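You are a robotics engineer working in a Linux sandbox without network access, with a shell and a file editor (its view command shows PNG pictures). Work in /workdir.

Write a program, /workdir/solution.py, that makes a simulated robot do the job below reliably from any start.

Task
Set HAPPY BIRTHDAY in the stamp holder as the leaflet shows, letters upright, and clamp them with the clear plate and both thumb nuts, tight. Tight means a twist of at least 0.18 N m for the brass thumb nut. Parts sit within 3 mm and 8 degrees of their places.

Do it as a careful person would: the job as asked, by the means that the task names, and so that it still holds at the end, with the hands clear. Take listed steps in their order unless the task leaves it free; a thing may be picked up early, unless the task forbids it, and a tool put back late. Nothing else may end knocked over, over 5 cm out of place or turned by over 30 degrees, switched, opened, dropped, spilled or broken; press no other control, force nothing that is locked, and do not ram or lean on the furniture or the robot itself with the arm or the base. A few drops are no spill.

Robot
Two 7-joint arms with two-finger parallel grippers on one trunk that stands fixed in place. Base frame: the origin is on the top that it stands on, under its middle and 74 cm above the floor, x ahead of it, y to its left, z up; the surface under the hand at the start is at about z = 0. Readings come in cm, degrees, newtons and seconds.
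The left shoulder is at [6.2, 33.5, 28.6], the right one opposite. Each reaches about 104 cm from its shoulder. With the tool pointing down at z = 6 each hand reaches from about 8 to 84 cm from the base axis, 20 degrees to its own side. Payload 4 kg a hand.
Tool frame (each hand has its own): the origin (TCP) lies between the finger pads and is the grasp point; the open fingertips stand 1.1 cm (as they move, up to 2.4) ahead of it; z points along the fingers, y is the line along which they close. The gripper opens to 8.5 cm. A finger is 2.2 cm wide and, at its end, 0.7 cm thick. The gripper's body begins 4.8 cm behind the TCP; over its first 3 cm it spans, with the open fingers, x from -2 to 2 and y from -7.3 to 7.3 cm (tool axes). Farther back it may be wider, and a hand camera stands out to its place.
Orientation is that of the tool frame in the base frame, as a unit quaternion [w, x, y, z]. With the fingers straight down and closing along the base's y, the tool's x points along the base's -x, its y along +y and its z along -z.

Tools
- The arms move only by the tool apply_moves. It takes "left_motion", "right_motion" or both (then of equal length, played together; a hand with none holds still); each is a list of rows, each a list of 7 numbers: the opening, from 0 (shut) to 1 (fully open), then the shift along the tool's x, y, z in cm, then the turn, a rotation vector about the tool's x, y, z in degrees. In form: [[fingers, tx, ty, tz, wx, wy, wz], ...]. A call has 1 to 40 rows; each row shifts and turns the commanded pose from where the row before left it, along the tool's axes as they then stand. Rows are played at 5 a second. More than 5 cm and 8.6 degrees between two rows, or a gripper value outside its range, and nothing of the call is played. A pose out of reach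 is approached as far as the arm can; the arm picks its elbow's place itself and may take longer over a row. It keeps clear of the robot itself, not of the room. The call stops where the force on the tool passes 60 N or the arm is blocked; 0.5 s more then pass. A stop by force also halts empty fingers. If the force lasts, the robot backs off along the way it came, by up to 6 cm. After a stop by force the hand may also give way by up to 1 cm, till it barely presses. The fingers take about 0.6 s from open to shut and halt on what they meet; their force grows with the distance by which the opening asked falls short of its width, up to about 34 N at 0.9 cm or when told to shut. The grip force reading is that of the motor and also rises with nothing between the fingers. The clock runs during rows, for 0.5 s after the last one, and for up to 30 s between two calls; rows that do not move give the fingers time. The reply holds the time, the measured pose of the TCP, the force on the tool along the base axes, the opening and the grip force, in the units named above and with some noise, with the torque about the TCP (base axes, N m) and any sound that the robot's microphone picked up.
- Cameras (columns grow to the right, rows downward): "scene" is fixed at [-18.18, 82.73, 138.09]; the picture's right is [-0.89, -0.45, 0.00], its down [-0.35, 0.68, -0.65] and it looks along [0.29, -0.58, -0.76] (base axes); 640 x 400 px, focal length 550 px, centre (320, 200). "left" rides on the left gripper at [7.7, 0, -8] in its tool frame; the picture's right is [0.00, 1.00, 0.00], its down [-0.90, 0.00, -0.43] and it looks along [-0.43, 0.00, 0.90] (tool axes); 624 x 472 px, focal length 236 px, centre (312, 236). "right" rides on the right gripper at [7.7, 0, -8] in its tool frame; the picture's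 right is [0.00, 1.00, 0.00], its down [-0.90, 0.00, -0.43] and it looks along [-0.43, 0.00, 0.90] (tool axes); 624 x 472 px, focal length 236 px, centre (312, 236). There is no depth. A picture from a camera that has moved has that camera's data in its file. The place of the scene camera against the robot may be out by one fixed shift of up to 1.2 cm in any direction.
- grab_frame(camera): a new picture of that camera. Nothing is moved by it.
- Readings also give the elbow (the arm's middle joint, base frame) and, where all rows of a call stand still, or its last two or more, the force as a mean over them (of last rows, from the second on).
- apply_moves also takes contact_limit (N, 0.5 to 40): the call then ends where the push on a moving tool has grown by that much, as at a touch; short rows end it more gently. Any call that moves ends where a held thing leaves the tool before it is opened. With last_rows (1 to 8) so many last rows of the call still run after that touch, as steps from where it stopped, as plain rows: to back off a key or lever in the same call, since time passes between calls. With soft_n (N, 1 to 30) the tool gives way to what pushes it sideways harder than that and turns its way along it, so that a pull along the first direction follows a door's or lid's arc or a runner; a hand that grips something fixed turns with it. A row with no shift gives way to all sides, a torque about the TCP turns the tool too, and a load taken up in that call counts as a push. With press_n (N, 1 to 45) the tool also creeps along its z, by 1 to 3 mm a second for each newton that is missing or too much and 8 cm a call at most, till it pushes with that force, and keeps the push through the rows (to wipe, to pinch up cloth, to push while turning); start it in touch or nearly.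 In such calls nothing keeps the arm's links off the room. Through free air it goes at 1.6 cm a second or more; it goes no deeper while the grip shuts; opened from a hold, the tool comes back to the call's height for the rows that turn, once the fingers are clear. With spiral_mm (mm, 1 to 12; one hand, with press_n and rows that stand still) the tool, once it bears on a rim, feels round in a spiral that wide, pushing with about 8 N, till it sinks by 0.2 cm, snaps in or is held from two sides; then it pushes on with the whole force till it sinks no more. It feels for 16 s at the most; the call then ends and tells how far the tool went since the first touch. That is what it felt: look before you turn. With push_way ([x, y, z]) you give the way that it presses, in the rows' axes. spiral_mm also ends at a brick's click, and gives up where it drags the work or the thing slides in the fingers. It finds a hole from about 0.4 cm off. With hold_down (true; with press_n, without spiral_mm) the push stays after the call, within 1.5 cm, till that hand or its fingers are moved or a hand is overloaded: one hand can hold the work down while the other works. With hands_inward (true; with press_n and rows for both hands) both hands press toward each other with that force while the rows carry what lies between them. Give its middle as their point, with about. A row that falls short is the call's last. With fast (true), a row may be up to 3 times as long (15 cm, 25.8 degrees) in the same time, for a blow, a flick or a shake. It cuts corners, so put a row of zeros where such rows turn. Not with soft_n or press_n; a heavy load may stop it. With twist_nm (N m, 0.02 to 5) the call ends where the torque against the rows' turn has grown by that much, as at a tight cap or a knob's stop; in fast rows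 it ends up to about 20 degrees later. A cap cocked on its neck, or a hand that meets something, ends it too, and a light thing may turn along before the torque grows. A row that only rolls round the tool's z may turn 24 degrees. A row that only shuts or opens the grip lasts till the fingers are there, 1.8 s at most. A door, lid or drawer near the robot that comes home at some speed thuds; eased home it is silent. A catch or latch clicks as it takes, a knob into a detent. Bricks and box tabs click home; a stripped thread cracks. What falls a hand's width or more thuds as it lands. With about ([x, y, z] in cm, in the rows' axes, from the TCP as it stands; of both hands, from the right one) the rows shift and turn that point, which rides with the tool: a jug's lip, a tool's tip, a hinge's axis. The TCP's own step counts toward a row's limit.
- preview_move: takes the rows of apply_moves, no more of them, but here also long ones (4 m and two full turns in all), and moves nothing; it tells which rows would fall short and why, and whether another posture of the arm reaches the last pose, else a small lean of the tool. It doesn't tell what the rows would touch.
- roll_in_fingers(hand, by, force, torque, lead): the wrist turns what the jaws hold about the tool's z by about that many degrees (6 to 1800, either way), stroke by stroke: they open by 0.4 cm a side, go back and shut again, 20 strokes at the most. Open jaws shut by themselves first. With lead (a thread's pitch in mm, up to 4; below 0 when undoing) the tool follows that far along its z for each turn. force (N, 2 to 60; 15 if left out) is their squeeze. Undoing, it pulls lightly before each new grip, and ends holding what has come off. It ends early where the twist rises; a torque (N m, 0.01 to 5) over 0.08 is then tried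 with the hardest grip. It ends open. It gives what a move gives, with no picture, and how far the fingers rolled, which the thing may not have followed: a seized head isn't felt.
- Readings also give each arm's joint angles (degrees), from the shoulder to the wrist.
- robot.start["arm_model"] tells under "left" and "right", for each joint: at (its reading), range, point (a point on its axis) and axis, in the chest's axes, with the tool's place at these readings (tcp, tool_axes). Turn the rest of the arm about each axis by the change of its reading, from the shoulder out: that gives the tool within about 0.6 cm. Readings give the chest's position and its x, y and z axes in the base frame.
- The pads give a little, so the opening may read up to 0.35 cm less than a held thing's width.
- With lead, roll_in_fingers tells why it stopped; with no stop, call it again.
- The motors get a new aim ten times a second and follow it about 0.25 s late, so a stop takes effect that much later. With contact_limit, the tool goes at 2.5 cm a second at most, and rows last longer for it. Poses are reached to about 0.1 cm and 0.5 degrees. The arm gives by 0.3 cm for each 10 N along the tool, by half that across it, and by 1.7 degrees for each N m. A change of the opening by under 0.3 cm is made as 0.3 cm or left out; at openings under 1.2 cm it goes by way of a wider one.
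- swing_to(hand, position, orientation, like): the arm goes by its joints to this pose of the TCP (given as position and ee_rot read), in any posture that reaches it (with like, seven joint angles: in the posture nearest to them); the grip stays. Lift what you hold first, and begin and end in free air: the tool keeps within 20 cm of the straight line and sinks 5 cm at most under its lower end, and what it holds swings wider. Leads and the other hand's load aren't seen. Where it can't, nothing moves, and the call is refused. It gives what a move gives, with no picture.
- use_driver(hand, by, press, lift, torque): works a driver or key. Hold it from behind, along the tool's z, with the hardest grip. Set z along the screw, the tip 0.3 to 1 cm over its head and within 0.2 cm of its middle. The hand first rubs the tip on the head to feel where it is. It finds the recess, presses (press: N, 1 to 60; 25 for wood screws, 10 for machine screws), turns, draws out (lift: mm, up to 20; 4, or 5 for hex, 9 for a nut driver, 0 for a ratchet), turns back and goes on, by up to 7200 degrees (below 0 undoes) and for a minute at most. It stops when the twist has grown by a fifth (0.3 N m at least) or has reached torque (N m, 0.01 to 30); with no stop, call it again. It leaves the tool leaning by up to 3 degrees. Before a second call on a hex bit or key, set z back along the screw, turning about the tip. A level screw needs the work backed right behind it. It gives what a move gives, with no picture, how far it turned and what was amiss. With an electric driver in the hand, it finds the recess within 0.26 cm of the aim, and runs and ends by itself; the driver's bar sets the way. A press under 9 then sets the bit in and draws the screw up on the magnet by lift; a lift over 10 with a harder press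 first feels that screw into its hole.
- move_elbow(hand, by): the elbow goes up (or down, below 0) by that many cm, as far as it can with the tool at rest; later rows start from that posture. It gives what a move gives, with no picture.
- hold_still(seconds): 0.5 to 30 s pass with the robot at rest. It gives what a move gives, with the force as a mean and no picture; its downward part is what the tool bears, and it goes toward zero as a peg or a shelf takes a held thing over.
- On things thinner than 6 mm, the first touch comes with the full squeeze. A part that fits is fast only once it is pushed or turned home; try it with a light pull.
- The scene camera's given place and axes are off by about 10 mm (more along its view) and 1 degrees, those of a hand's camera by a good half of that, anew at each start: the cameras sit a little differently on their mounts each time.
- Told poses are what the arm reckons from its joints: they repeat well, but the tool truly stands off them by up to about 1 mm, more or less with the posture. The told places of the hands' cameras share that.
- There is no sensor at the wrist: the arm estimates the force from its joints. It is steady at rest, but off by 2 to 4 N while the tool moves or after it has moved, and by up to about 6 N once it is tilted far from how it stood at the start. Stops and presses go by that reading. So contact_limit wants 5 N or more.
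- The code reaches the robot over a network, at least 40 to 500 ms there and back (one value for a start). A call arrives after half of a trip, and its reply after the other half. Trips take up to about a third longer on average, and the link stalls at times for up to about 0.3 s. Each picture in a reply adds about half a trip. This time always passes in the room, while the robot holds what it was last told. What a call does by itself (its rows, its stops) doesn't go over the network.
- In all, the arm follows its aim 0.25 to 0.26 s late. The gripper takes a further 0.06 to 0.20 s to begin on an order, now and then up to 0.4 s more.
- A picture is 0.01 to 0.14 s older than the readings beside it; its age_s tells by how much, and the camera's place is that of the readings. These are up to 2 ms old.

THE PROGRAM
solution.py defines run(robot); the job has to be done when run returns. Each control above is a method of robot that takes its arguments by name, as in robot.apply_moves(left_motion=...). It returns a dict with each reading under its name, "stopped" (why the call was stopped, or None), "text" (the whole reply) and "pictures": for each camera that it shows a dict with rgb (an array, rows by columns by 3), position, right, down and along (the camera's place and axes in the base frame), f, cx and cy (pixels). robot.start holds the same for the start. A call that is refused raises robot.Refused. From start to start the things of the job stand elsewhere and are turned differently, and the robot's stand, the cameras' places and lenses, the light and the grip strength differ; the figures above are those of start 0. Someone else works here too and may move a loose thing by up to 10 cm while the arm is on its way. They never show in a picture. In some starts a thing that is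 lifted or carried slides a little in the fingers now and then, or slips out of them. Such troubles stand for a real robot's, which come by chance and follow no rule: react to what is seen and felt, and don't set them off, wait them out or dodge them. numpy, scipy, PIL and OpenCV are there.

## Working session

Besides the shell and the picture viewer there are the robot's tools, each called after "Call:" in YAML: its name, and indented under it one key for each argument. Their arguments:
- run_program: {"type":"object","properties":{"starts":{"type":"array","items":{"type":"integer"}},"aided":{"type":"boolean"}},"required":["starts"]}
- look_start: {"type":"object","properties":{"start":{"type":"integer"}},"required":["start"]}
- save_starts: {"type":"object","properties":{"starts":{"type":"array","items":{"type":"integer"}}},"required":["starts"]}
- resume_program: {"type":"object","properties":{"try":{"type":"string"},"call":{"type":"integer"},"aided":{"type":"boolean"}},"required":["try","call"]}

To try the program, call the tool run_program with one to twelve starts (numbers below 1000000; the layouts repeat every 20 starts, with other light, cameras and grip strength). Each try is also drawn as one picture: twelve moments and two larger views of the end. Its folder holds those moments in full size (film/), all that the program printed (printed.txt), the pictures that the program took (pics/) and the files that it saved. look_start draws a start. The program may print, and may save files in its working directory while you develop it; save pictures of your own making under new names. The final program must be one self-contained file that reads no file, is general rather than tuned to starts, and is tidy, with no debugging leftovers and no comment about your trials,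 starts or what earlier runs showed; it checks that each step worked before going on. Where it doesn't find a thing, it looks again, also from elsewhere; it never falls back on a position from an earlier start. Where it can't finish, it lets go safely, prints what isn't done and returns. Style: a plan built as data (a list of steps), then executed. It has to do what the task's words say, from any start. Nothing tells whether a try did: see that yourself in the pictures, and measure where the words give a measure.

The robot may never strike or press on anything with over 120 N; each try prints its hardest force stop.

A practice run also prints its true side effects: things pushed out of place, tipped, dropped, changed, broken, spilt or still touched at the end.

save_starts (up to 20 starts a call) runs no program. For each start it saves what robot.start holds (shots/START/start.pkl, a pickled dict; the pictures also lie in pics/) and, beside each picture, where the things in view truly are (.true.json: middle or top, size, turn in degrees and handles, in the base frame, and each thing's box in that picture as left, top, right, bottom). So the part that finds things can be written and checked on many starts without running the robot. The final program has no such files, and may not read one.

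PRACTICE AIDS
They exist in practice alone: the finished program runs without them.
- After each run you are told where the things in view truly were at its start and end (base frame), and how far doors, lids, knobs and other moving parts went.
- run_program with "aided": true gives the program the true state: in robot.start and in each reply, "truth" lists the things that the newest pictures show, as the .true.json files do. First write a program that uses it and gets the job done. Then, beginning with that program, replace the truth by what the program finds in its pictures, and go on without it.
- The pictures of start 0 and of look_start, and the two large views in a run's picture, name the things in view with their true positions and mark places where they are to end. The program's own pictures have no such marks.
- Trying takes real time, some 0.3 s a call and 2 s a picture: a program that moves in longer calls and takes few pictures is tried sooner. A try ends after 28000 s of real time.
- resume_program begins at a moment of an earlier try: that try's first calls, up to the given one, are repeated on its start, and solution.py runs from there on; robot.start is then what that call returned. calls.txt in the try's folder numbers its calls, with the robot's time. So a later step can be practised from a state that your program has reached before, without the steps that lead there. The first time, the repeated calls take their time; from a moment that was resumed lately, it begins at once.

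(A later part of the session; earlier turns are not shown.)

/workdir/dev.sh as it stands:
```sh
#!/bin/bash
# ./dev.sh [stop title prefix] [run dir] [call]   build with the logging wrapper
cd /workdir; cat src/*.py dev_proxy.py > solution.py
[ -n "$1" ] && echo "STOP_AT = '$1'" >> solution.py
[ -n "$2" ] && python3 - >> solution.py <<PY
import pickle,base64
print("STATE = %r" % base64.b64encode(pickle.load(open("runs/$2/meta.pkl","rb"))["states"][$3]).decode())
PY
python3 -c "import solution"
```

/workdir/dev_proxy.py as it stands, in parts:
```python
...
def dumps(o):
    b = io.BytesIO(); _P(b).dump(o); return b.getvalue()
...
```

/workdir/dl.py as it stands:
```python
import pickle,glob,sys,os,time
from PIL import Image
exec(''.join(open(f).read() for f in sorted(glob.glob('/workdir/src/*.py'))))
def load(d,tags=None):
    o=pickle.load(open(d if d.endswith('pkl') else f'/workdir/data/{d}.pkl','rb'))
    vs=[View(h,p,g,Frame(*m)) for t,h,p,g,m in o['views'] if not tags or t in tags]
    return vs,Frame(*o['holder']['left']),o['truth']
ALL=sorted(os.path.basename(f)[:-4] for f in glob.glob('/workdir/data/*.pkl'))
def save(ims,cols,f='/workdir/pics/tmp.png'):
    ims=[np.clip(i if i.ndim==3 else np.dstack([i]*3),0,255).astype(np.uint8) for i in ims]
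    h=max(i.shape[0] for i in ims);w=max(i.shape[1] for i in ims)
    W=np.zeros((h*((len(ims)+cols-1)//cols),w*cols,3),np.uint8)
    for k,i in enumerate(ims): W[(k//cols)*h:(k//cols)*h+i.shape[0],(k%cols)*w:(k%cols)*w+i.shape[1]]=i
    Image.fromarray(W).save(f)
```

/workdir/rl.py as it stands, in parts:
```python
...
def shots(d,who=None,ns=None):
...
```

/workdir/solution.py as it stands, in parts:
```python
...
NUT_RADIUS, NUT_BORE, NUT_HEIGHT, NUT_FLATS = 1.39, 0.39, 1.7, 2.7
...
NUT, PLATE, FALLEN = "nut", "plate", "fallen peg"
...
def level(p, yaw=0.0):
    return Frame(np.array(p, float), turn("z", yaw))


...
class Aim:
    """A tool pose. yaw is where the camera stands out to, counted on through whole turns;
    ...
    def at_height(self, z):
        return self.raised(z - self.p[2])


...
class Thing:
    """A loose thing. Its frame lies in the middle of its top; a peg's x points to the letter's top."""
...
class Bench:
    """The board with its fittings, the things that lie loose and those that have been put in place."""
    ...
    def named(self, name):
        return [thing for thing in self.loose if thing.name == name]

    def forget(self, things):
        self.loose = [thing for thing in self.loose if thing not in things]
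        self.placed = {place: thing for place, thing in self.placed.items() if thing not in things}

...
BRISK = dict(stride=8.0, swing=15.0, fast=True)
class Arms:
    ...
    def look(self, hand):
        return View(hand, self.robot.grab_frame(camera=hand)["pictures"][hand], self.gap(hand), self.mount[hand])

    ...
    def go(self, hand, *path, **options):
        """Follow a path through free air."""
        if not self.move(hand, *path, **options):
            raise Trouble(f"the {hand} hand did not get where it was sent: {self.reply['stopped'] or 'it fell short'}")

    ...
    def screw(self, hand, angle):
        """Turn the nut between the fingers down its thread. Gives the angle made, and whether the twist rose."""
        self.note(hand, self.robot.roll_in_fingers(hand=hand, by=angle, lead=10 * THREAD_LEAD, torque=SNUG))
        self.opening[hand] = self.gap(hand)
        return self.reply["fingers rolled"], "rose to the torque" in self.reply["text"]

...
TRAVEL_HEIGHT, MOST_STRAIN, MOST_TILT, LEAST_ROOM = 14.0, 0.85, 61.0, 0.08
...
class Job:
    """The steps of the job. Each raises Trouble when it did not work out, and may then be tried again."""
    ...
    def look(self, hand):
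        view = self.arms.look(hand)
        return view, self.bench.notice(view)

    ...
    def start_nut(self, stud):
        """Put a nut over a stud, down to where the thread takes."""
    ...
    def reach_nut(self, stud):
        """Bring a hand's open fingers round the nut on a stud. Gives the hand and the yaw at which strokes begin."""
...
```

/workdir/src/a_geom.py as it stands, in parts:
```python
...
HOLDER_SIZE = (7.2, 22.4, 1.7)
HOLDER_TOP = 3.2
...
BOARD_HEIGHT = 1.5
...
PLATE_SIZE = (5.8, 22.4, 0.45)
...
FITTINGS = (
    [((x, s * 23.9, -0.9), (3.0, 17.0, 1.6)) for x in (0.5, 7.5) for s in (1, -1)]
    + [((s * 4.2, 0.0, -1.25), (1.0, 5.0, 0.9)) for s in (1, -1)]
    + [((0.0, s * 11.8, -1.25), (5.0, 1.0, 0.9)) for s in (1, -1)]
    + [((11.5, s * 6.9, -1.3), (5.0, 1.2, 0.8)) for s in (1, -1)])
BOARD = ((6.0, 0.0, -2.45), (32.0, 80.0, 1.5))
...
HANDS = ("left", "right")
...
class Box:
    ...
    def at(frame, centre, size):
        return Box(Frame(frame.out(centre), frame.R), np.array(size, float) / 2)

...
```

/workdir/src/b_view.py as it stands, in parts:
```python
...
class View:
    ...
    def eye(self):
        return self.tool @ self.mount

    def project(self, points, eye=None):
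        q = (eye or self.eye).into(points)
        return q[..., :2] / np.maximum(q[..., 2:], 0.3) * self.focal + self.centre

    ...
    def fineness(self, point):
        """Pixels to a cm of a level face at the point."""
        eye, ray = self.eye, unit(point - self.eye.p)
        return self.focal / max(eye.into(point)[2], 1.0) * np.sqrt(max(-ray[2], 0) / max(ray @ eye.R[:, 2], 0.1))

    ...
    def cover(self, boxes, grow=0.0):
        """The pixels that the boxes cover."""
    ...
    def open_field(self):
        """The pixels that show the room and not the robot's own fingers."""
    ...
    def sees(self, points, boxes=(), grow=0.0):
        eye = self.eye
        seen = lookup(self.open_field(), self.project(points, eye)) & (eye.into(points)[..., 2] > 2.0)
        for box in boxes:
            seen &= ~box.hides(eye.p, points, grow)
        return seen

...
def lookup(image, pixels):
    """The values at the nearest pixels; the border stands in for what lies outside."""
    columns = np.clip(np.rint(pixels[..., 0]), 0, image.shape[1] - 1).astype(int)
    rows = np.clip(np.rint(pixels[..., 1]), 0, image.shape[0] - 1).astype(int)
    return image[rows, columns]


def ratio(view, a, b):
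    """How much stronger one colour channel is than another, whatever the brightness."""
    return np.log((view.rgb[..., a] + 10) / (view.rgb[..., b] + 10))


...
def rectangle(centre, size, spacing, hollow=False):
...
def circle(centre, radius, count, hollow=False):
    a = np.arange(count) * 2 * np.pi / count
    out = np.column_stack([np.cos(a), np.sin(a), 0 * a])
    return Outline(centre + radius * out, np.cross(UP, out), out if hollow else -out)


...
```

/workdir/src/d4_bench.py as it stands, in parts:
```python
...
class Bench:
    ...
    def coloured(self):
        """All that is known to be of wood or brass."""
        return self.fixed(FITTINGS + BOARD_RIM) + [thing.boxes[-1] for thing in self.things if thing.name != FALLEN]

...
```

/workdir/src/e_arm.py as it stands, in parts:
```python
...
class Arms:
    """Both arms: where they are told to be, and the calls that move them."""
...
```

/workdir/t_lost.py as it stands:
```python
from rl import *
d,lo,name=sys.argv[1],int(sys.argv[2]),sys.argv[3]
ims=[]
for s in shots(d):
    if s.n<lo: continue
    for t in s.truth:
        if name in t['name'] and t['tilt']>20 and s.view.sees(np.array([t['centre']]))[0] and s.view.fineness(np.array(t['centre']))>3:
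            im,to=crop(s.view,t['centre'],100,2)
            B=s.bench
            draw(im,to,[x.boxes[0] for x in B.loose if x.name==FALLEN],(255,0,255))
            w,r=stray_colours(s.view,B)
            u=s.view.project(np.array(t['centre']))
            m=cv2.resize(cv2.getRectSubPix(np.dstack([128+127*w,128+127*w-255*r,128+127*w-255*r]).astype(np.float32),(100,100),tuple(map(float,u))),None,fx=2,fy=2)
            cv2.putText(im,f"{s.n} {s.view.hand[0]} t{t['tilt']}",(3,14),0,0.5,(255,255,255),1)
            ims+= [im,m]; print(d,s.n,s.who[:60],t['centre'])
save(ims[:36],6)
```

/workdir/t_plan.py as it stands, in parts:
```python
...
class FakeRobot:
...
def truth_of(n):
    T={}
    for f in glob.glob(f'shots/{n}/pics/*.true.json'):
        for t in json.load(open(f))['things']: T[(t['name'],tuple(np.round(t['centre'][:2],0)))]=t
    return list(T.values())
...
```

View /workdir/pics/tmp.png

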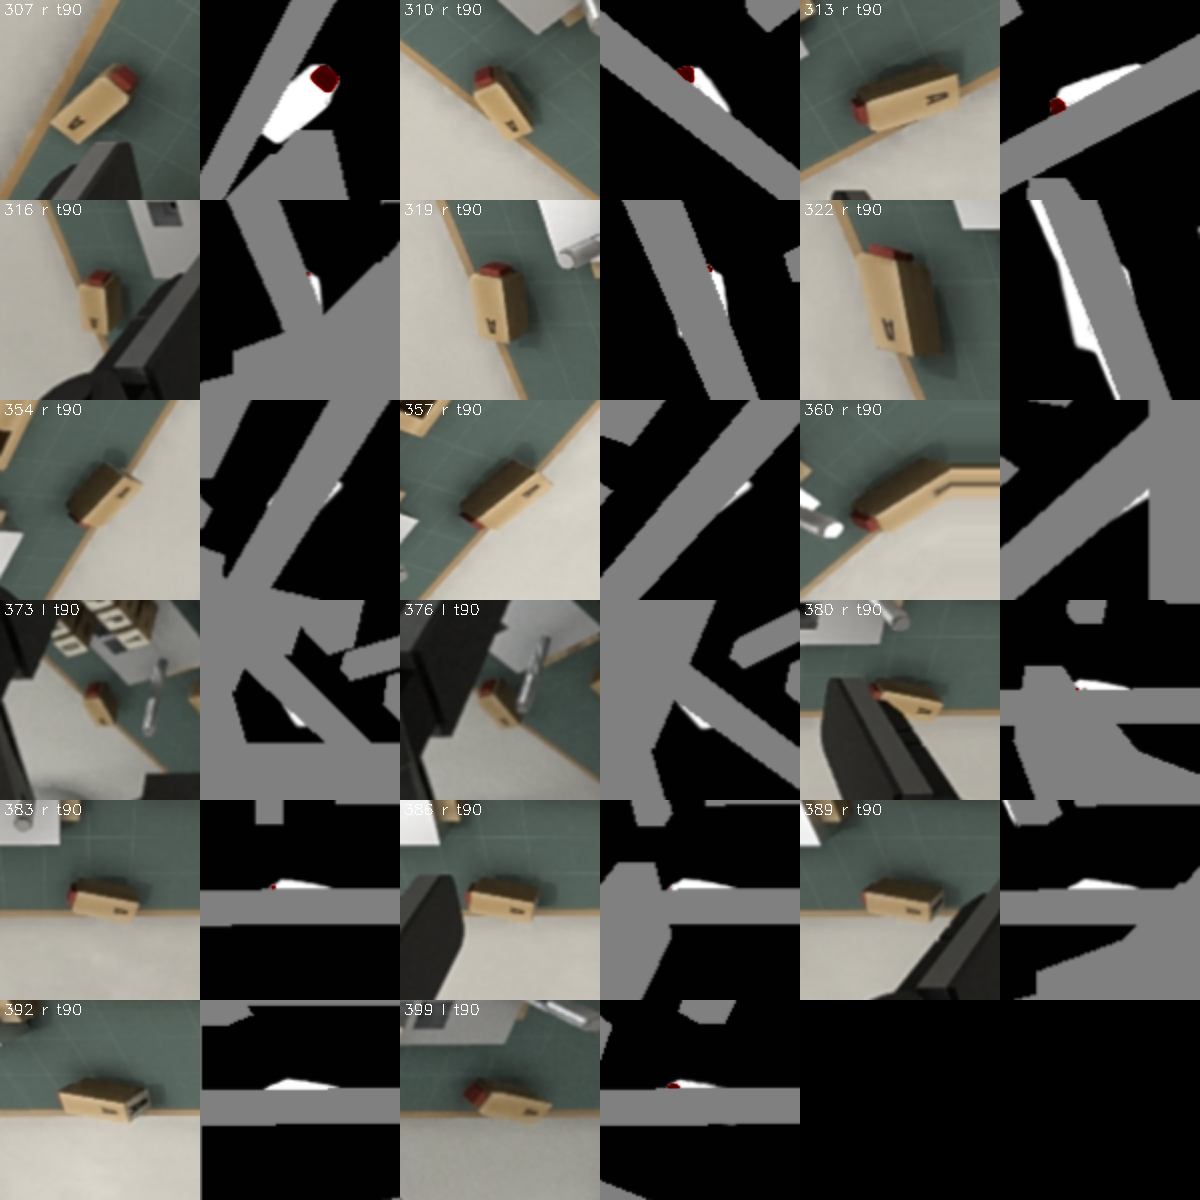

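```bash
cd /workdir && python3 t_lost.py 023_start6004 178 't peg' | head -20
```

```text
023_start6004 181 look<look<look_from<inspect<recover [27.6, 7.9, 2.3]
023_start6004 184 look<look<look_from<inspect<recover [27.6, 7.9, 2.3]
023_start6004 187 look<look<look_from<inspect<recover [27.6, 7.9, 2.3]
023_start6004 190 look<look<look_from<survey<find<way_to_slot<set_letter [27.6, 7.9, 2.3]
023_start6004 193 look<look<look_from<survey<find<way_to_slot<set_letter [27.6, 7.9, 2.3]
023_start6004 196 look<look<look_from<survey<find<way_to_slot<set_letter [27.6, 7.9, 2.3]
023_start6004 206 look<look<look_from<survey<find<way_to_slot<set_letter [27.6, 7.9, 2.3]
023_start6004 222 look<look<look_from<survey<find<way_to_slot<set_letter [27.6, 7.9, 2.3]
023_start6004 225 look<look<look_from<survey<find<way_to_slot<set_letter [27.6, 7.9, 2.3]
023_start6004 228 look<look<look_from<survey<find<way_to_slot<set_letter [27.6, 7.9, 2.3]
023_start6004 231 look<look<look_from<survey<find<way_to_slot<set_letter [27.6, 7.9, 2.3]
023_start6004 234 look<look<look_from<survey<find<way_to_slot<set_letter [27.6, 7.9, 2.3]
023_start6004 247 look<look<look_from<survey<find<way_to_slot<set_letter [27.6, 7.9, 2.3]
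023_start6004 250 look<look<look_from<survey<find<way_to_slot<set_letter [27.6, 7.9, 2.3]
023_start6004 254 look<look<look_from<survey<find<way_to_slot<set_letter [27.6, 7.9, 2.3]
023_start6004 257 look<look<look_from<survey<find<way_to_slot<set_letter [27.6, 7.9, 2.3]
023_start6004 260 look<look<look_from<survey<find<way_to_slot<set_letter [27.6, 7.9, 2.3]
023_start6004 263 look<look<look_from<survey<find<way_to_slot<set_letter [27.6, 7.9, 2.3]
023_start6004 270 look<look<look_from<survey<find<way_to_slot<set_letter [27.6, 7.9, 2.3]
023_start6004 273 look<look<look_from<survey<find<way_to_slot<set_letter [27.6, 7.9, 2.3]
```

View /workdir/pics/tmp.png

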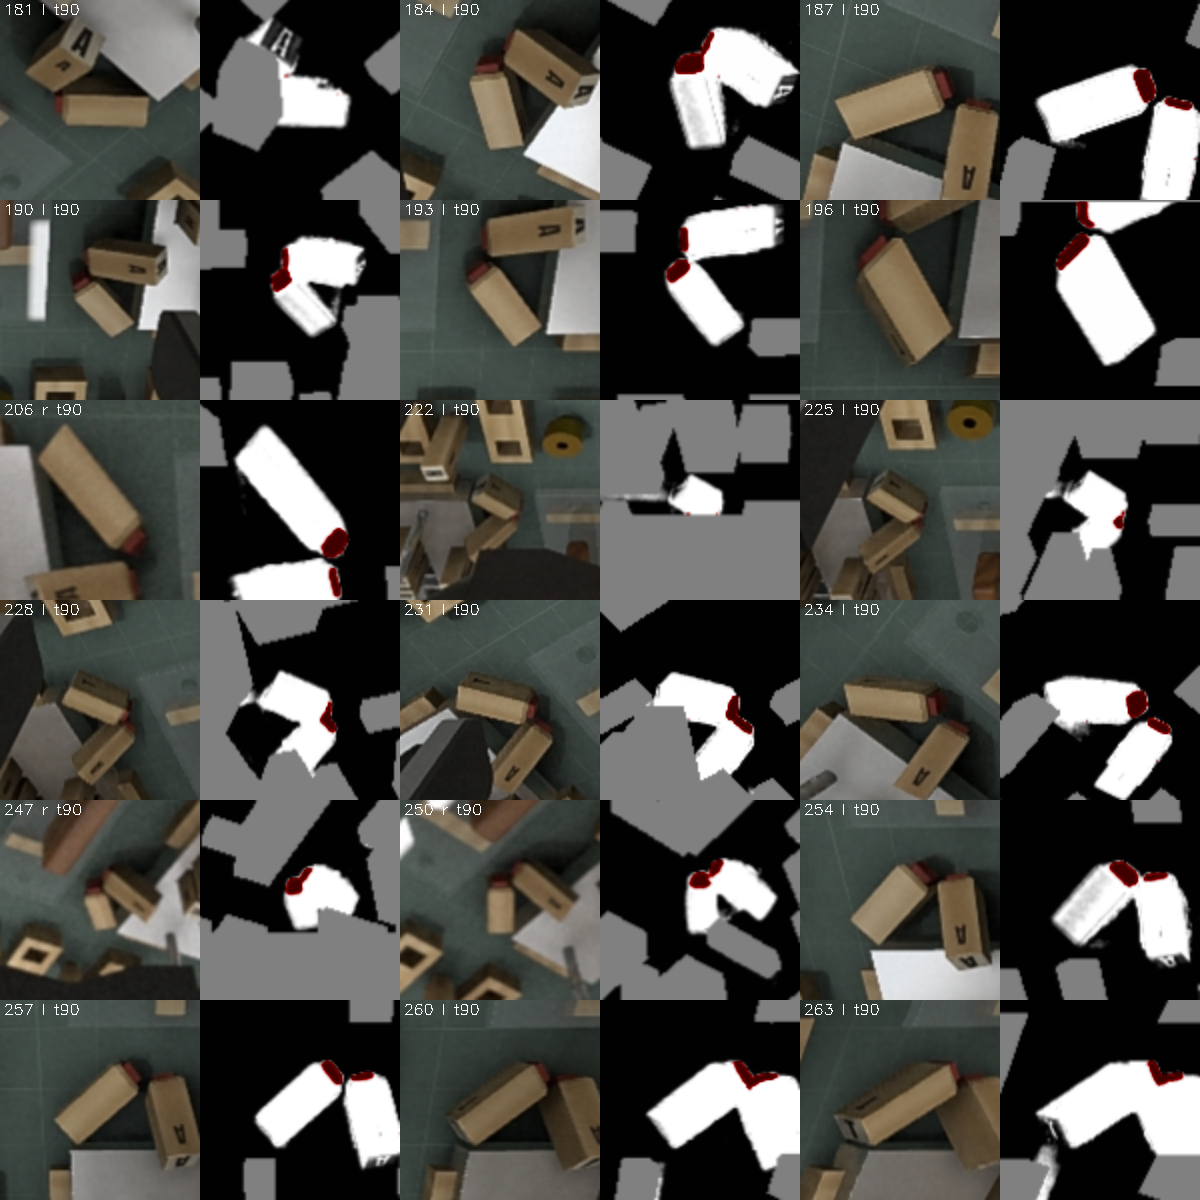

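```bash
cd /workdir && cat dev_proxy.py && python3 - <<'EOF'
import pickle
M=pickle.load(open('runs/023_start6002/meta.pkl','rb')); print(sorted(M['states']))
EOF
sed -n 555,560p runs/023_start6002/calls.txt | cut -c1-150; tail -3 runs/023_start6002/calls.txt | cut -c1-150
```

```text
# ================= development wrapper
import time, pickle, io, sys, base64, traceback, re, copyreg
STATE = None
STOP_AT = None
def _rebuild(name):
    return object.__new__(globals()[name])
class _P(pickle.Pickler):
    def persistent_id(self, o):
        if isinstance(o, Proxy): return 'robot'
        if isinstance(o, type) and globals().get(o.__name__) is o and o.__module__ == Frame.__module__: return 'class ' + o.__name__
        if o is CAMERA_MOUNT: return 'mount'
    def reducer_override(self, o):
        if not isinstance(o, type) and type(o).__module__ == Frame.__module__ and hasattr(o, '__dict__') and not callable(o):
            return (copyreg._reconstructor, (type(o), object, None), dict(vars(o))) if not isinstance(o, Slot) else (Slot, (o.letter, o.x, o.y))
        return NotImplemented
def dumps(o):
    b = io.BytesIO(); _P(b).dump(o); return b.getvalue()
def loads(b, robot=None):
    class U(pickle.Unpickler):
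        def persistent_load(self, k):
            return robot if k == 'robot' else CAMERA_MOUNT if k == 'mount' else globals()[k.split()[1]]
    return U(io.BytesIO(b)).load()
class Proxy:
    def __init__(s, robot):
        s.r, s.start, s.Refused, s.n, s.log, s.meta, s.job = robot, robot.start, robot.Refused, 0, open('log.txt', 'w'), [], None
        s.states = {}
    def say(s, *a):
        print(*a, file=s.log); s.log.flush()
    def __getattr__(s, name):
        f = getattr(s.r, name)
        def call(**k):
            fr, chain = sys._getframe(1), []
            while fr and fr.f_code.co_name not in ('attempt', 'run'):
                chain.append(fr.f_code.co_name); fr = fr.f_back
            who = '<'.join(c for c in chain if c not in ('move', 'go', 'call', '<genexpr>', '<listcomp>'))
            hand = k.get('hand') or k.get('camera') or ('left' if 'left_motion' in k else 'right')
            opts = ' '.join('%s=%s' % (a, len(b) if a.endswith('motion') else np.round(b, 2).tolist() if isinstance(b, (list, float)) else b) for a, b in k.items() if a not in ('hand', 'camera'))
            s.n += 1
            try: r = f(**k)
            except s.Refused as e:
                s.say(s.n, name, who, opts, 'REFUSED', e); raise
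            if name == 'grab_frame':
                j = s.job
                s.meta.append(dict(n=s.n, hand=hand, who=who, gap=j.arms.gap(hand), truth=r.get('truth'), state=dumps((j.arms.mount[hand], j.load, j.bench, j.holder))))
                s.say(s.n, 'PIC', hand, who, len(s.meta))
            elif name == 'preview_move':
                if 'fall short' in r['text']: s.say(s.n, 'preview', hand, who, r['text'][:300])
            else:
                w, x, y, z = r[hand + '_ee_rot']; a = Aim.of(Frame(np.array(r[hand + '_position']), Rotation.from_quat([x, y, z, w]).as_matrix()), 0)
                extra = ' | '.join(l for l in r['text'].split('\n') if not re.match(r'(t|left.*|right.*|chest .*|truth.*|head pan.*|stops so far):', l) and l.strip())
                s.say(s.n, 't%.1f' % r['t'], name.replace('apply_moves', 'mv'), who, opts.replace('_motion', ''), '->', np.round(a.p, 2).tolist(), 'y%.1f l%.1f r%.1f' % (a.yaw, a.lean, a.roll), 'g%.2f' % r[hand + '_finger_gap'],
                      'F', np.round(r[hand + '_ft_force'], 1).tolist(), 'M%.2f' % r[hand + '_moment'][2], extra[:400], 'J', *np.round(r[hand + '_joint angles']).astype(int).tolist())
                if r.get('truth') is not None: s.truth = r['truth']
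            return r
        return call
_attempt, _Job = attempt, Job
def run(robot):
    p = Proxy(robot); t0 = time.process_time(); first = 0
    if STATE:
        first, p.n, job = loads(base64.b64decode(STATE), p)
        job.__dict__.setdefault('turns', {STUD_Y: 0.0, -STUD_Y: 0.0})
        if 'left_position' in robot.start: job.arms.reply = robot.start
    else:
        job = Job(p)
    p.job = job
    try:
        for number, step in enumerate(PLAN):
            if number < first: continue
            if STOP_AT and step.title.startswith(STOP_AT): print('dev stop'); return
            for k in range(step.tries):
                job.arms.reply = {a: b for a, b in job.arms.reply.items() if a != 'pictures'}
                p.states[p.n] = dumps((number, p.n, job)); p.say('==', step.title, 'try', k, 'after call', p.n, 'cpu %.0f' % (time.process_time() - t0))
                if attempt(p, '[%d] ' % p.n + step.title, step.action, job, *step.arguments): break
                p.say('-- trouble')
                if not any(attempt(p, 'getting clear', job.recover) for _ in range(3)): attempt(p, 'letting go', job.let_go)
            else:
                print('Not done:', step.title); return
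        print('done, t=%.0f cpu=%.0f' % (job.arms.reply['t'], time.process_time() - t0))
    except Exception:
        print('lost' if 'lost' in traceback.format_exc()[-8:] else traceback.format_exc()[-1500:])
    finally:
        p.log.close(); pickle.dump(dict(meta=p.meta, states=p.states), open('meta.pkl', 'wb'))
[0, 4, 20, 35, 51, 66, 81, 96, 109, 128, 140, 152, 170, 225, 238, 251, 270, 312, 324, 337, 349, 368, 381, 393, 411, 444, 449, 469, 499, 517, 537, 557, 572]
555 980.8 s preview_move
556 984.1 s apply_moves
557 984.5 s grab_frame
558 985.5 s preview_move
559 989.8 s apply_moves
560 990.2 s grab_frame
570 1000.3 s preview_move
571 1002.3 s apply_moves
572 1002.7 s grab_frame
```

```bash
cd /workdir && ./dev.sh "" 023_start6002 557 && cat >> solution.py <<'EOF'
def _nuts(job):
    job.arms.robot.n += 1
    return [t for t in job.arms.robot.r.grab_frame(camera='scene')['truth'] if 'nut' in t['name']]
def _flip_test(self, stud):
    global refit_held
    B = self.bench; B.forget(B.named(FALLEN) + B.named(NUT))
    t = max(_nuts(self), key=lambda t: t['centre'][1]); print(t)
    B.loose.append(Thing(NUT, level([*t['centre'][:2], B.board + NUT_HEIGHT])))
    Job.still_there = lambda *a: True
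    Bench.notice = lambda *a: []
    Job.see_nut = lambda *a: None
    refit_held = lambda view, way: way.held
    try: self.start_nut(stud)
    except Trouble as e:
        print('TROUBLE', e, _nuts(self)); return
    print('on', _nuts(self))
    hand, yaw = self.reach_nut(stud)
    for k in range(4):
        self.arms.go(hand, Aim(self.arms.aim[hand].p, yaw), **BRISK)
        print(self.arms.screw(hand, 200), [(t['centre'], t['yaw'], t['tilt']) for t in _nuts(self)])
    self.arms.go(hand, self.arms.aim[hand].at_height(TRAVEL_HEIGHT - 1), stride=1.5)
    self.arms.look(hand)
PLAN = [replace(st, action=_flip_test, tries=1) if st.title.startswith('run the left') else st for st in PLAN]
STOP_AT = 'run the right'
EOF
python3 -c "import solution"
```

```text
(no output)
```

Call:
resume_program:
  try: "023_start6002"
  call: 557
  aided: true

```text
start 6002: the program ran to its end; ended at 1087 s after 31 calls; force stops 0; side effects: none; picture: runs/024_start6002/film.png
truly, at the start (base frame, cm): letter h peg middle [38.2, 20.1, 3.5], turned 157.0 degrees; letter a peg middle [40.8, -23.7, 3.5], turned 170.0 degrees; letter p peg middle [27.5, 20.0, 3.7], turned -90.0 degrees; letter p peg middle [30.4, -35.9, 3.5], turned -72.0 degrees; letter y peg middle [30.3, 38.6, 3.5], turned 10.0 degrees; letter b peg middle [29.8, -15.4, 3.5], turned 94.0 degrees; letter i peg middle [47.4, 28.7, 3.5], turned 163.0 degrees; letter r peg middle [45.2, -14.3, 3.5], turned -21.0 degrees; letter t peg middle [32.9, -0.4, 3.5], turned -70.0 degrees; letter h peg middle [46.6, -25.9, 3.5], turned 42.0 degrees; letter d peg middle [42.5, 26.2, 3.5], turned -115.0 degrees; letter a peg middle [31.3, 19.9, 3.5], turned -144.0 degrees; letter y peg middle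 [32.8, -4.0, 3.5], turned 69.0 degrees; clamp plate middle [38.5, 3.0, 4.0], turned -90.0 degrees; brass thumb nut middle [45.3, 15.4, 2.4], turned -151.0 degrees; brass thumb nut middle [44.5, -7.4, 2.4], turned 162.0 degrees
truly, at the end (base frame, cm): letter h peg middle [28.9, 7.0, 3.6], turned -90.0 degrees; letter a peg middle [28.9, 5.0, 3.6], turned -90.0 degrees; letter p peg middle [28.9, 2.9, 3.6], turned -90.0 degrees; letter p peg middle [28.9, 0.9, 3.6], turned -91.0 degrees; letter y peg middle [28.8, -1.1, 3.6], turned -90.0 degrees; letter b peg middle [25.0, 10.0, 3.6], turned -91.0 degrees; letter i peg middle [25.1, 8.1, 3.6], turned -90.0 degrees; letter r peg middle [25.0, 6.1, 3.6], turned -90.0 degrees; letter t peg middle [25.1, 3.9, 3.6], turned -90.0 degrees; letter h peg middle [25.0, 1.9, 3.6], turned -90.0 degrees; letter d peg middle [25.0, -0.1, 3.6], turned -90.0 degrees; letter a peg middle [25.0, -2.1, 3.6], turned -90.0 degrees; letter y peg middle [25.0, -4.1, 3.6], turned -90.0 degrees; clamp plate middle [26.9, 3.1, 7.3], turned -90.0 degrees; brass thumb nut middle [27.0, 12.8, 7.0], turned -96.0 degrees; brass thumb nut middle [32.6, 9.5, 2.4], turned -146.0 degrees
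{'name': 'brass thumb nut', 'centre': [36.7, 15.9, 2.4], 'size': [2.8, 2.8, 1.7], 'yaw': -71.0, 'tilt': 180, 'foot_top_z': [1.5, 3.2]}
on [{'name': 'brass thumb nut', 'centre': [27.0, 12.8, 6.9], 'size': [2.8, 2.8, 1.7], 'yaw': -68.0, 'tilt': 180, 'foot_top_z': [6.1, 7.8]}, {'name': 'brass thumb nut', 'centre': [32.6, 9.5, 2.4], 'size': [2.8, 2.8, 1.7], 'yaw': -146.0, 'tilt': 180, 'foot_top_z': [1.5, 3.2]}]
(200.0, False) [([26.9, 12.8, 7.0], 100.0, 180), ([32.6, 9.5, 2.4], -146.0, 180)]
(200.0, False) [([27.0, 12.7, 7.0], -100.0, 180), ([32.6, 9.5, 2.4], -146.0, 180)]
(200.0, False) [([26.9, 12.8, 6.9], 75.0, 180), ([32.6, 9.5, 2.4], -146.0, 180)]
(200.0, False) [([27.0, 12.8, 7.0], -96.0, 180), ([32.6, 9.5, 2.4], -146.0, 180)]
dev stop
```

```bash
cd /workdir && cp solution_v1.txt solution.py; cat t_plan.py; cat t_fall.py | head -40; ls shots data; python3 - <<'EOF'
import json,glob
f=sorted(glob.glob('/workdir/shots/1/pics/*true.json'))
print(f); print(json.dumps(json.load(open(f[-1])))[:1500])
EOF
```

```text
from dl import *
import json
class FakeRobot:
    class Refused(Exception): pass
    def __init__(s,n): s.start=pickle.load(open(f'shots/{n}/start.pkl','rb'))
def truth_of(n):
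    T={}
    for f in glob.glob(f'shots/{n}/pics/*.true.json'):
        for t in json.load(open(f))['things']: T[(t['name'],tuple(np.round(t['centre'][:2],0)))]=t
    return list(T.values())
def job_of(n):
    T=truth_of(n); J=Job(FakeRobot(n))
    pl=[t for t in T if 'plate' in t['name']][0]
    H=level([pl['centre'][0]-11.5,pl['centre'][1],3.2],0)
    J.bench=B=Bench(H); J.planner=Planner(J.arms,B); J.holder={h:H for h in HANDS}; J.arms.elbow_bound=H.p[1]-ELBOW_WIDTH
    for t in T:
        c=np.array(t['centre'])
        if 'peg' in t['name']:
            if t['tilt']<5: B.loose.append(Thing(t['name'].split()[1].upper(),level(c+2*UP,t['yaw']+90)))
            else: print('   fallen',t['name'],H.into(c).round(1),t['yaw'],t['tilt'])
        elif 'nut' in t['name']: B.loose.append(Thing(NUT,level([*c[:2],3.2])))
        elif 'plate' in t['name']: B.loose.append(Thing(PLATE,level([*c[:2],2.75],t['yaw']+90)))
    return J
def show(w):
    return '%s c%.2f pick y%.0f l%.0f place y%.0f l%.0f g%.1f'%(w.hand[0],w.cost,w.pick.yaw,w.pick.lean,w.place.yaw,w.place.lean,w.gap)+' x%.2f'%w.held.out([0,0,-.9])[0]
if __name__=='__main__':
    for n in map(int,sys.argv[1:]) if sys.argv[1:] else range(20):
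        J=job_of(n); B=J.bench; P=J.planner; print(n,B.holder.p); t0=time.time(); line=[]
        for slot in SLOTS:
            pegs=B.named(slot.letter)
            goals=[J.seated('left',slot,y) for y in ((0,180) if slot.letter == "I" else (0,))]
            ways=[w for w in (P.best(P.picks(p),goals) for p in pegs) if w]
            if ways:
                w=min(ways,key=lambda w:w.cost); B.forget([w.thing]); line.append('%s:%s%.1f'%(slot.letter,w.hand[0],w.cost))
                if len(sys.argv)>1: print('  ',slot.letter,B.holder.into(w.thing.frame.p).round(1),round(w.thing.frame.yaw),show(w))
            elif pegs:
                w=P.upright(P.picks(pegs[0]),(0,25,-25,50,-50)); B.forget([pegs[0]]); line.append('%s:ASIDE%s'%(slot.letter,'%.1f'%w.cost if w else 'NONE'))
                print('  ',slot.letter,B.holder.into(pegs[0].frame.p).round(1),round(pegs[0].frame.yaw),w and show(w), w and B.holder.into(w.goal.p).round(1))
            else: line.append(slot.letter+':-')
            B.placed[slot]=Thing(slot.letter,goals[0])
        w=P.best(P.picks(B.named(PLATE)[0]),[J.plate_home('left',y) for y in (0,180)]); line.append('plate:'+(show(w) if w else 'NONE'))
        B.forget(B.named(PLATE)); B.placed[PLATE]=Thing(PLATE,J.plate_home('left'))
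        for stud in (STUD_Y,-STUD_Y):
            goals=[J.on_stud('left',stud,STUD_HEIGHT-NUT_SLIP,y) for y in range(0,360,30)]
            ways=[w for w in (P.best(P.picks(p),goals) for p in B.named(NUT)) if w]
            w=min(ways,key=lambda w:w.cost,default=None); line.append('nut:'+('%s%.1f'%(w.hand[0],w.cost) if w else 'NONE'))
            if w: B.forget([w.thing])
        print('  ',' '.join(line),'%.1fs'%(time.time()-t0))
from rl import *
def show(w,B):
    return w and '%s c%.2f w%.1f pick %s y%.0f l%.0f r%.0f place %s y%.0f l%.0f wrist %s %s'%(w.hand[0],w.cost,w.width,w.pick.p.round(1),w.pick.yaw,w.pick.lean,w.pick.roll,w.place.p.round(1),w.place.yaw,w.place.lean,w.pick.frame.out([0,0,-31]).round(0),w.place.frame.out([0,0,-31]).round(0))
def job_at(d,n):
    return loads(pickle.load(open(f'runs/{d}/meta.pkl','rb'))['states'][n])[2]
if __name__=='__main__':
  for a in sys.argv[1:]:
    d,n=a.split(':'); J=job_at(d,int(n)); B=J.bench; P=J.planner; P.shunned=[]
    for peg in B.named(FALLEN):
        t0=time.time(); picks=P.picks(peg); print(a,B.holder.p.round(1),B.holder.into(middle_of(peg.frame)).round(1),len(picks))
        print('  up  ',show(P.upright(picks),B),'%.1fs'%(time.time()-t0)); print('  down',show(P.laid_down(picks),B),'%.1fs'%(time.time()-t0))
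data:
009_start1.pkl
009_start13.pkl
009_start17.pkl
009_start6.pkl
010_start0.pkl
010_start11.pkl
010_start15.pkl
010_start5.pkl
010_start6.pkl
010_start9.pkl

shots:
0
1
10
100
1000
1001
101
11
12
13
14
15
16
17
18
19
2
20
21
25
26
3
31
4
40
41
45
46
5
51
6
7
8
9
['/workdir/shots/1/pics/000_left.true.json', '/workdir/shots/1/pics/000_right.true.json', '/workdir/shots/1/pics/000_scene.true.json']
{"time_s": 0.0, "things": [{"name": "letter h peg", "centre": [36.1, 14.2, 3.5], "size": [1.5, 1.5, 4.0], "yaw": -75.0, "tilt": 0, "foot_top_z": [1.5, 5.5], "box": [240, 200, 249, 212]}, {"name": "letter a peg", "centre": [45.8, -23.5, 2.5], "size": [1.5, 1.5, 4.0], "yaw": 2.0, "tilt": 54, "foot_top_z": [0.7, 4.3], "box": [366, 161, 372, 174]}, {"name": "letter p peg", "centre": [31.8, 6.9, 3.5], "size": [1.5, 1.5, 4.0], "yaw": 161.0, "tilt": 0, "foot_top_z": [1.5, 5.5], "box": [267, 211, 275, 223]}, {"name": "letter p peg", "centre": [26.9, -52.7, 0.8], "size": [1.5, 1.5, 4.0], "yaw": 137.0, "tilt": 90, "foot_top_z": [0.0, 1.5], "box": [473, 209, 490, 221]}, {"name": "letter y peg", "centre": [23.0, 28.7, 3.5], "size": [1.5, 1.5, 4.0], "yaw": -149.0, "tilt": 0, "foot_top_z": [1.5, 5.5], "box": [181, 251, 193, 263]}, {"name": "letter b peg", "centre": [33.6, -26.7, 3.5], "size": [1.5, 1.5, 4.0], "yaw": -155.0, "tilt": 0, "foot_top_z": [1.5, 5.5], "box": [384, 193, 394, 205]}, {"name": "letter i peg", "centre": [41.0, 21.7, 3.5], "size": [1.5, 1.5, 4.0], "yaw": -174.0, "tilt": 0, "foot_top_z": [1.5, 5.5], "box": [214, 188, 223, 200]}, {"name": "letter r peg", "centre": [40.3, -10.3, 3.5], "size": [1.5, 1.5, 4.0], "yaw": 45.0, "tilt": 0, "foot_top_z": [1.5, 5.5], "box": [325, 179, 333, 191]}, {"name": "letter t peg", "centre": [24.2, 6.4, 3.5], "size": [1.5, 1.5, 4.0], "yaw": 162.0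, "tilt": 0, "foot_top_z": [1.5, 5.5], "box": [270, 237, 278, 248]}, {"name": "letter h peg", "cen
```

```bash
cd /workdir && cat dl.py | head -12; cat > t_dist.py <<'EOF'
from t_plan import *
im=np.full((620,1300,3),255,np.uint8)
def px(q): return (int(650-q[1]*10),int(380-q[0]*10))
for c,s in FITTINGS+[BOARD,((0,0,0),HOLDER_SIZE),((11.5,0,0),PLATE_SIZE)]:
    cv2.rectangle(im,px(np.array(c)+np.array(s)/2),px(np.array(c)-np.array(s)/2),(150,150,150))
mins=[]
for n in range(20):
    T=truth_of(n); pl=[t for t in T if 'plate' in t['name']][0]; H=np.array([pl['centre'][0]-11.5,pl['centre'][1],0])
    R=FakeRobot(n); a=Arms(R)
    P=[(t['name'],np.array(t['centre'])-H,t['tilt']) for t in T if 'plate' not in t['name'] and ('peg' in t['name'] or 'nut' in t['name'])]
    X=np.array([p[1][:2] for p in P]); D=np.linalg.norm(X[:,None]-X,axis=2)+99*np.eye(len(X))
    print(n,H[:2].round(1),pl['yaw'],'chest',np.round(R.start['chest position'],1),'n',len(P),'inrack',sum(abs(p[1][2]-3.7)<0.06 for p in P),'mind %.1f'%D.min(),[(p[0].split()[1],p[1].round(1).tolist(),p[2]) for p in P if p[2]>3 or p[1][2]<2.2])
    for nm,q,tilt in P:
        cv2.circle(im,px(q),4,(255,0,0) if tilt>3 else (200,160,0) if 'nut' in nm else (0,0,200),-1)
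Image.fromarray(im).save('pics/tmp.png')
EOF
python3 t_dist.py
```

```text
import pickle,glob,sys,os,time
from PIL import Image
exec(''.join(open(f).read() for f in sorted(glob.glob('/workdir/src/*.py'))))
def load(d,tags=None):
    o=pickle.load(open(d if d.endswith('pkl') else f'/workdir/data/{d}.pkl','rb'))
    vs=[View(h,p,g,Frame(*m)) for t,h,p,g,m in o['views'] if not tags or t in tags]
    return vs,Frame(*o['holder']['left']),o['truth']
ALL=sorted(os.path.basename(f)[:-4] for f in glob.glob('/workdir/data/*.pkl'))
def save(ims,cols,f='/workdir/pics/tmp.png'):
    ims=[np.clip(i if i.ndim==3 else np.dstack([i]*3),0,255).astype(np.uint8) for i in ims]
    h=max(i.shape[0] for i in ims);w=max(i.shape[1] for i in ims)
    W=np.zeros((h*((len(ims)+cols-1)//cols),w*cols,3),np.uint8)
0 [27. -7.] -90.0 chest [ 0.  -0.  28.6] n 15 inrack 0 mind 3.7 [('i', [24.0, 18.1, 1.3], 65)]
1 [22. -7.] -90.0 chest [ 0.   0.  28.6] n 15 inrack 0 mind 4.3 [('a', [23.8, -16.5, 2.5], 54), ('p', [4.9, -45.7, 0.8], 90)]
2 [27.  3.] -90.0 chest [-0.   0.  28.6] n 15 inrack 1 mind 3.6 []
3 [22.  8.] -90.0 chest [-0.  -0.  28.6] n 15 inrack 0 mind 4.3 []
4 [22. -2.] -90.0 chest [ 0.   0.  28.6] n 15 inrack 0 mind 4.2 []
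5 [27.  8.] -90.0 chest [ 0.  -0.  28.6] n 15 inrack 1 mind 3.6 [('a', [22.9, -24.6, 2.0], 0)]
6 [27.  3.] -90.0 chest [-0.   0.  28.6] n 15 inrack 1 mind 4.3 [('y', [4.5, 31.4, 2.3], 90)]
7 [22. -2.] -90.0 chest [-0.   0.  28.6] n 15 inrack 0 mind 3.7 []
8 [22.  3.] -90.0 chest [ 0.   0.  28.6] n 14 inrack 1 mind 4.0 []
9 [22. -2.] -90.0 chest [ 0.   0.  28.6] n 15 inrack 0 mind 4.6 []
10 [27.  3.] -90.0 chest [ 0.   0.  28.6] n 15 inrack 1 mind 4.3 []
11 [22. -2.] -90.0 chest [ 0.   0.  28.6] n 15 inrack 0 mind 5.3 [('p', [4.4, 13.6, 2.3], 90)]
12 [32. -2.] -90.0 chest [-0.  -0.  28.6] n 15 inrack 0 mind 3.8 []
13 [22.  3.] -90.0 chest [-0.   0.  28.6] n 15 inrack 2 mind 3.8 []
14 [27.  3.] -90.0 chest [ 0.  -0.  28.6] n 15 inrack 0 mind 4.2 []
15 [27. -7.] -90.0 chest [-0.  -0.  28.6] n 14 inrack 1 mind 3.7 []
16 [32.  3.] -90.0 chest [-0.  -0.  28.6] n 15 inrack 1 mind 4.3 []
17 [32. -7.] -90.0 chest [ 0.  -0.  28.6] n 15 inrack 0 mind 4.3 []
18 [27.  3.] -90.0 chest [ 0.   0.  28.6] n 15 inrack 0 mind 3.2 []
19 [ 32. -12.] -90.0 chest [ 0.  -0.  28.6] n 15 inrack 0 mind 3.7 []
```

View /workdir/pics/tmp.png

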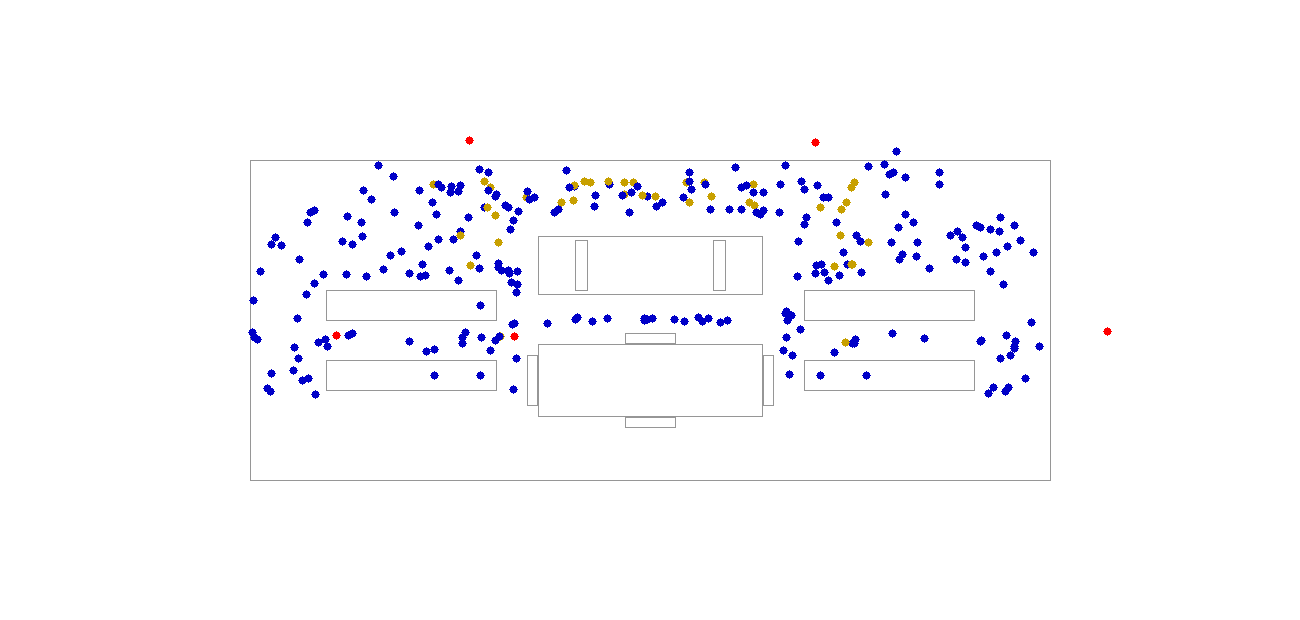

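```bash
cd /workdir && cat > t_col2.py <<'EOF'
from rl import *
ds=[os.path.basename(d) for d in sorted(glob.glob('runs/0[12]*')) if os.path.exists(d+'/meta.pkl') and os.path.basename(d)[:3] in ('019','021','023')]
for d in ds:
    acc={('nut',h):[] for h in HANDS}; acc.update({('peg',h):[] for h in HANDS})
    for s in shots(d,'survey'):
        if s.n>70: break
        v=s.view; B=s.bench
        mat=B.holder.out([(x,y,BOARD_HEIGHT-HOLDER_TOP) for x in range(-9,22,2) for y in range(-39,40,2)]); mat=v.project(mat[v.sees(mat,B.coloured())])
        if len(mat)<9: continue
        Y=ratio(v,1,2); W=ratio(v,0,2); Y=Y-np.percentile(lookup(Y,mat),40); W=W-np.percentile(lookup(W,mat),40)
        for t in s.truth:
            c=np.array(t['centre'])
            if t['tilt']>3 or 'plate' in t['name'] or not v.sees(c[None])[0] or v.fineness(c)<8: continue
            if 'nut' in t['name']: box=Box.at(level(c),(0,0,0.3),(1.7,1.7,0.9)); k='nut'
            elif 'peg' in t['name']: box=Box.at(level(c,t['yaw']),(0,0,0.1),(1.1,1.1,2.4)); k='peg'
            else: continue
            m=v.cover([box])&v.open_field()&(W>0.31)
            acc[k,v.hand].append(np.c_[Y[m],W[m],v.grey[m]])
    out=d
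    for k,a in acc.items():
        if a:
            a=np.concatenate(a); out+='  %s%s %s'%(k[0],k[1][0],np.percentile(a[:,0]/a[:,1],[3,50,97]).round(2))+str(np.percentile(a[:,0],[3,50,97]).round(1))
    print(out,flush=True)
EOF
python3 t_col2.py | sed 's/\[ /[/g; s/  */ /g'
```

```text
019_start3000 nutl [0.66 0.71 0.75][0.6 1. 1. ] nutr [0.61 0.71 0.77][0.5 1. 1. ] pegl [0.3 0.45 0.49][0.1 0.2 0.3] pegr [0.32 0.45 0.49][0.1 0.2 0.3]
019_start3001 nutl [0.63 0.71 0.76][0.6 1. 1.1] nutr [0.54 0.7 0.76][0.4 1. 1. ] pegl [0.32 0.46 0.52][0.1 0.2 0.3] pegr [0.33 0.45 0.52][0.1 0.2 0.3]
019_start3003 nutl [0.62 0.7 0.78][0.2 0.9 1.1] nutr [0.65 0.7 0.74][0.4 0.9 1. ] pegl [0.3 0.45 0.49][0.1 0.2 0.3] pegr [0.32 0.44 0.49][0.1 0.2 0.3]
019_start3006 nutl [0.62 0.7 0.73][0.6 0.9 1.1] nutr [0.58 0.7 0.73][0.3 0.9 1.1] pegl [0.32 0.45 0.5 ][0.1 0.2 0.3] pegr [0.32 0.45 0.52][0.1 0.2 0.3]
019_start3009 nutl [0.54 0.7 0.73][0.3 0.9 1. ] nutr [0.58 0.69 0.73][0.4 0.9 1. ] pegl [0.32 0.45 0.5 ][0.1 0.2 0.3] pegr [0.33 0.44 0.48][0.1 0.2 0.3]
019_start3011 nutl [0.65 0.7 0.75][0.6 0.9 1.1] nutr [0.62 0.7 0.73][0.4 0.9 1. ] pegl [0.31 0.45 0.51][0.1 0.2 0.3] pegr [0.33 0.44 0.49][0.1 0.2 0.3]
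019_start3017 nutl [0.63 0.7 0.74][0.5 0.9 1. ] nutr [0.68 0.71 0.77][0.6 0.9 1. ] pegl [0.31 0.45 0.49][0.1 0.2 0.3] pegr [0.35 0.44 0.48][0.1 0.2 0.3]
019_start3019 nutl [0.55 0.7 0.72][0.3 0.9 1. ] nutr [0.58 0.7 0.74][0.4 0.9 1. ] pegl [0.31 0.45 0.51][0.1 0.2 0.3] pegr [0.33 0.45 0.49][0.1 0.2 0.3]
021_start4002 nutl [0.64 0.7 0.75][0.5 0.9 1. ] nutr [0.65 0.7 0.75][0.5 0.9 1.1] pegl [0.31 0.45 0.51][0.1 0.3 0.4] pegr [0.32 0.45 0.49][0.1 0.2 0.3]
021_start4004 nutl [0.58 0.7 0.73][0.2 0.9 1. ] nutr [0.35 0.7 0.72][0.3 0.9 1. ] pegl [0.32 0.46 0.49][0.1 0.2 0.3] pegr [0.33 0.44 0.51][0.1 0.2 0.3]
021_start4005 nutl [0.64 0.7 0.77][0.6 0.9 1.1] nutr [0.55 0.7 0.73][0.4 0.9 1. ] pegl [0.3 0.45 0.51][0.1 0.2 0.3] pegr [0.32 0.44 0.49][0.1 0.2 0.3]
021_start4007 nutl [0.65 0.7 0.75][0.6 1. 1. ] nutr [0.66 0.7 0.75][0.5 0.9 1. ] pegl [0.31 0.45 0.5 ][0.1 0.2 0.3] pegr [0.32 0.45 0.48][0.1 0.2 0.3]
021_start4008 nutl [0.67 0.71 0.74][0.7 1. 1.1] nutr [0.6 0.71 0.73][0.4 1. 1. ] pegl [0.32 0.44 0.49][0.1 0.2 0.3] pegr [0.3 0.44 0.5 ][0.1 0.2 0.3]
021_start4010 nutl [0.64 0.7 0.75][0.6 0.9 1. ] nutr [0.54 0.7 0.77][0.5 0.9 1. ] pegl [0.31 0.46 0.52][0.1 0.2 0.3] pegr [0.32 0.45 0.49][0.1 0.2 0.3]
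021_start4012 nutl [0.65 0.7 0.76][0.6 1. 1.1] nutr [0.48 0.7 0.75][0.4 1. 1. ] pegl [0.32 0.46 0.52][0.1 0.2 0.3] pegr [0.31 0.44 0.5 ][0.1 0.2 0.3]
021_start4013 nutl [0.45 0.7 0.75][0.4 0.9 1. ] nutr [0.66 0.71 0.76][0.5 0.9 1.1] pegl [0.32 0.46 0.5 ][0.1 0.3 0.4] pegr [0.32 0.44 0.5 ][0.1 0.2 0.3]
021_start4014 nutl [0.59 0.7 0.73][0.5 0.9 1. ] nutr [0.64 0.7 0.74][0.6 0.9 1. ] pegl [0.32 0.44 0.49][0.1 0.2 0.3] pegr [0.31 0.44 0.49][0.1 0.2 0.3]
021_start4015 nutl [0.67 0.7 0.75][0.6 1. 1.1] nutr [0.63 0.7 0.74][0.5 1. 1. ] pegl [0.32 0.45 0.49][0.1 0.3 0.3] pegr [0.31 0.44 0.49][0.1 0.2 0.3]
021_start4016 nutl [0.57 0.7 0.73][0.4 1. 1.1] nutr [0.63 0.7 0.75][0.5 1. 1.1] pegl [0.3 0.45 0.52][0.1 0.2 0.3] pegr [0.31 0.45 0.52][0.1 0.2 0.3]
021_start4018 nutl [0.67 0.7 0.76][0.7 0.9 1.2] nutr [0.65 0.7 0.78][0.6 0.9 1.1] pegl [0.33 0.45 0.49][0.1 0.2 0.3] pegr [0.32 0.45 0.5 ][0.1 0.2 0.3]
023_start6002 nutl [0.66 0.7 0.76][0.6 1. 1.1] pegl [0.32 0.45 0.49][0.1 0.3 0.3]
023_start6003 nutl [0.66 0.7 0.74][0.5 0.9 1.1] nutr [0.53 0.71 0.72][0.4 1. 1. ] pegl [0.32 0.44 0.48][0.1 0.2 0.3] pegr [0.31 0.44 0.51][0.1 0.2 0.3]
023_start6004 nutl [0.52 0.71 0.74][0.3 0.9 1.1] nutr [0.65 0.71 0.75][0.5 1. 1.1] pegl [0.35 0.47 0.53][0.1 0.3 0.4] pegr [0.3 0.44 0.52][0.1 0.2 0.3]
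023_start6007 nutl [0.53 0.7 0.78][0.5 1. 1. ] nutr [0.65 0.71 0.79][0.5 0.9 1.1] pegl [0.32 0.45 0.52][0.1 0.2 0.3] pegr [0.34 0.45 0.51][0.1 0.2 0.3]
023_start6008 nutl [0.52 0.71 0.73][0.4 0.9 1.1] nutr [0.62 0.7 0.72][0.4 1. 1. ] pegl [0.28 0.45 0.53][0.1 0.2 0.3] pegr [0.32 0.45 0.48][0.1 0.2 0.3]
023_start6010 nutl [0.64 0.71 0.75][0.6 1. 1. ] nutr [0.67 0.71 0.75][0.6 1. 1.1] pegl [0.33 0.45 0.51][0.1 0.2 0.3] pegr [0.32 0.45 0.51][0.1 0.2 0.3]
023_start6012 nutl [0.66 0.7 0.74][0.6 1. 1. ] nutr [0.65 0.7 0.75][0.5 0.9 1. ] pegl [0.32 0.45 0.51][0.1 0.2 0.3] pegr [0.33 0.44 0.48][0.1 0.2 0.3]
023_start6016 nutl [0.65 0.7 0.74][0.5 0.9 1. ] nutr [0.61 0.7 0.72][0.5 0.9 1. ] pegl [0.32 0.45 0.5 ][0.1 0.2 0.3] pegr [0.32 0.44 0.49][0.1 0.2 0.3]
```

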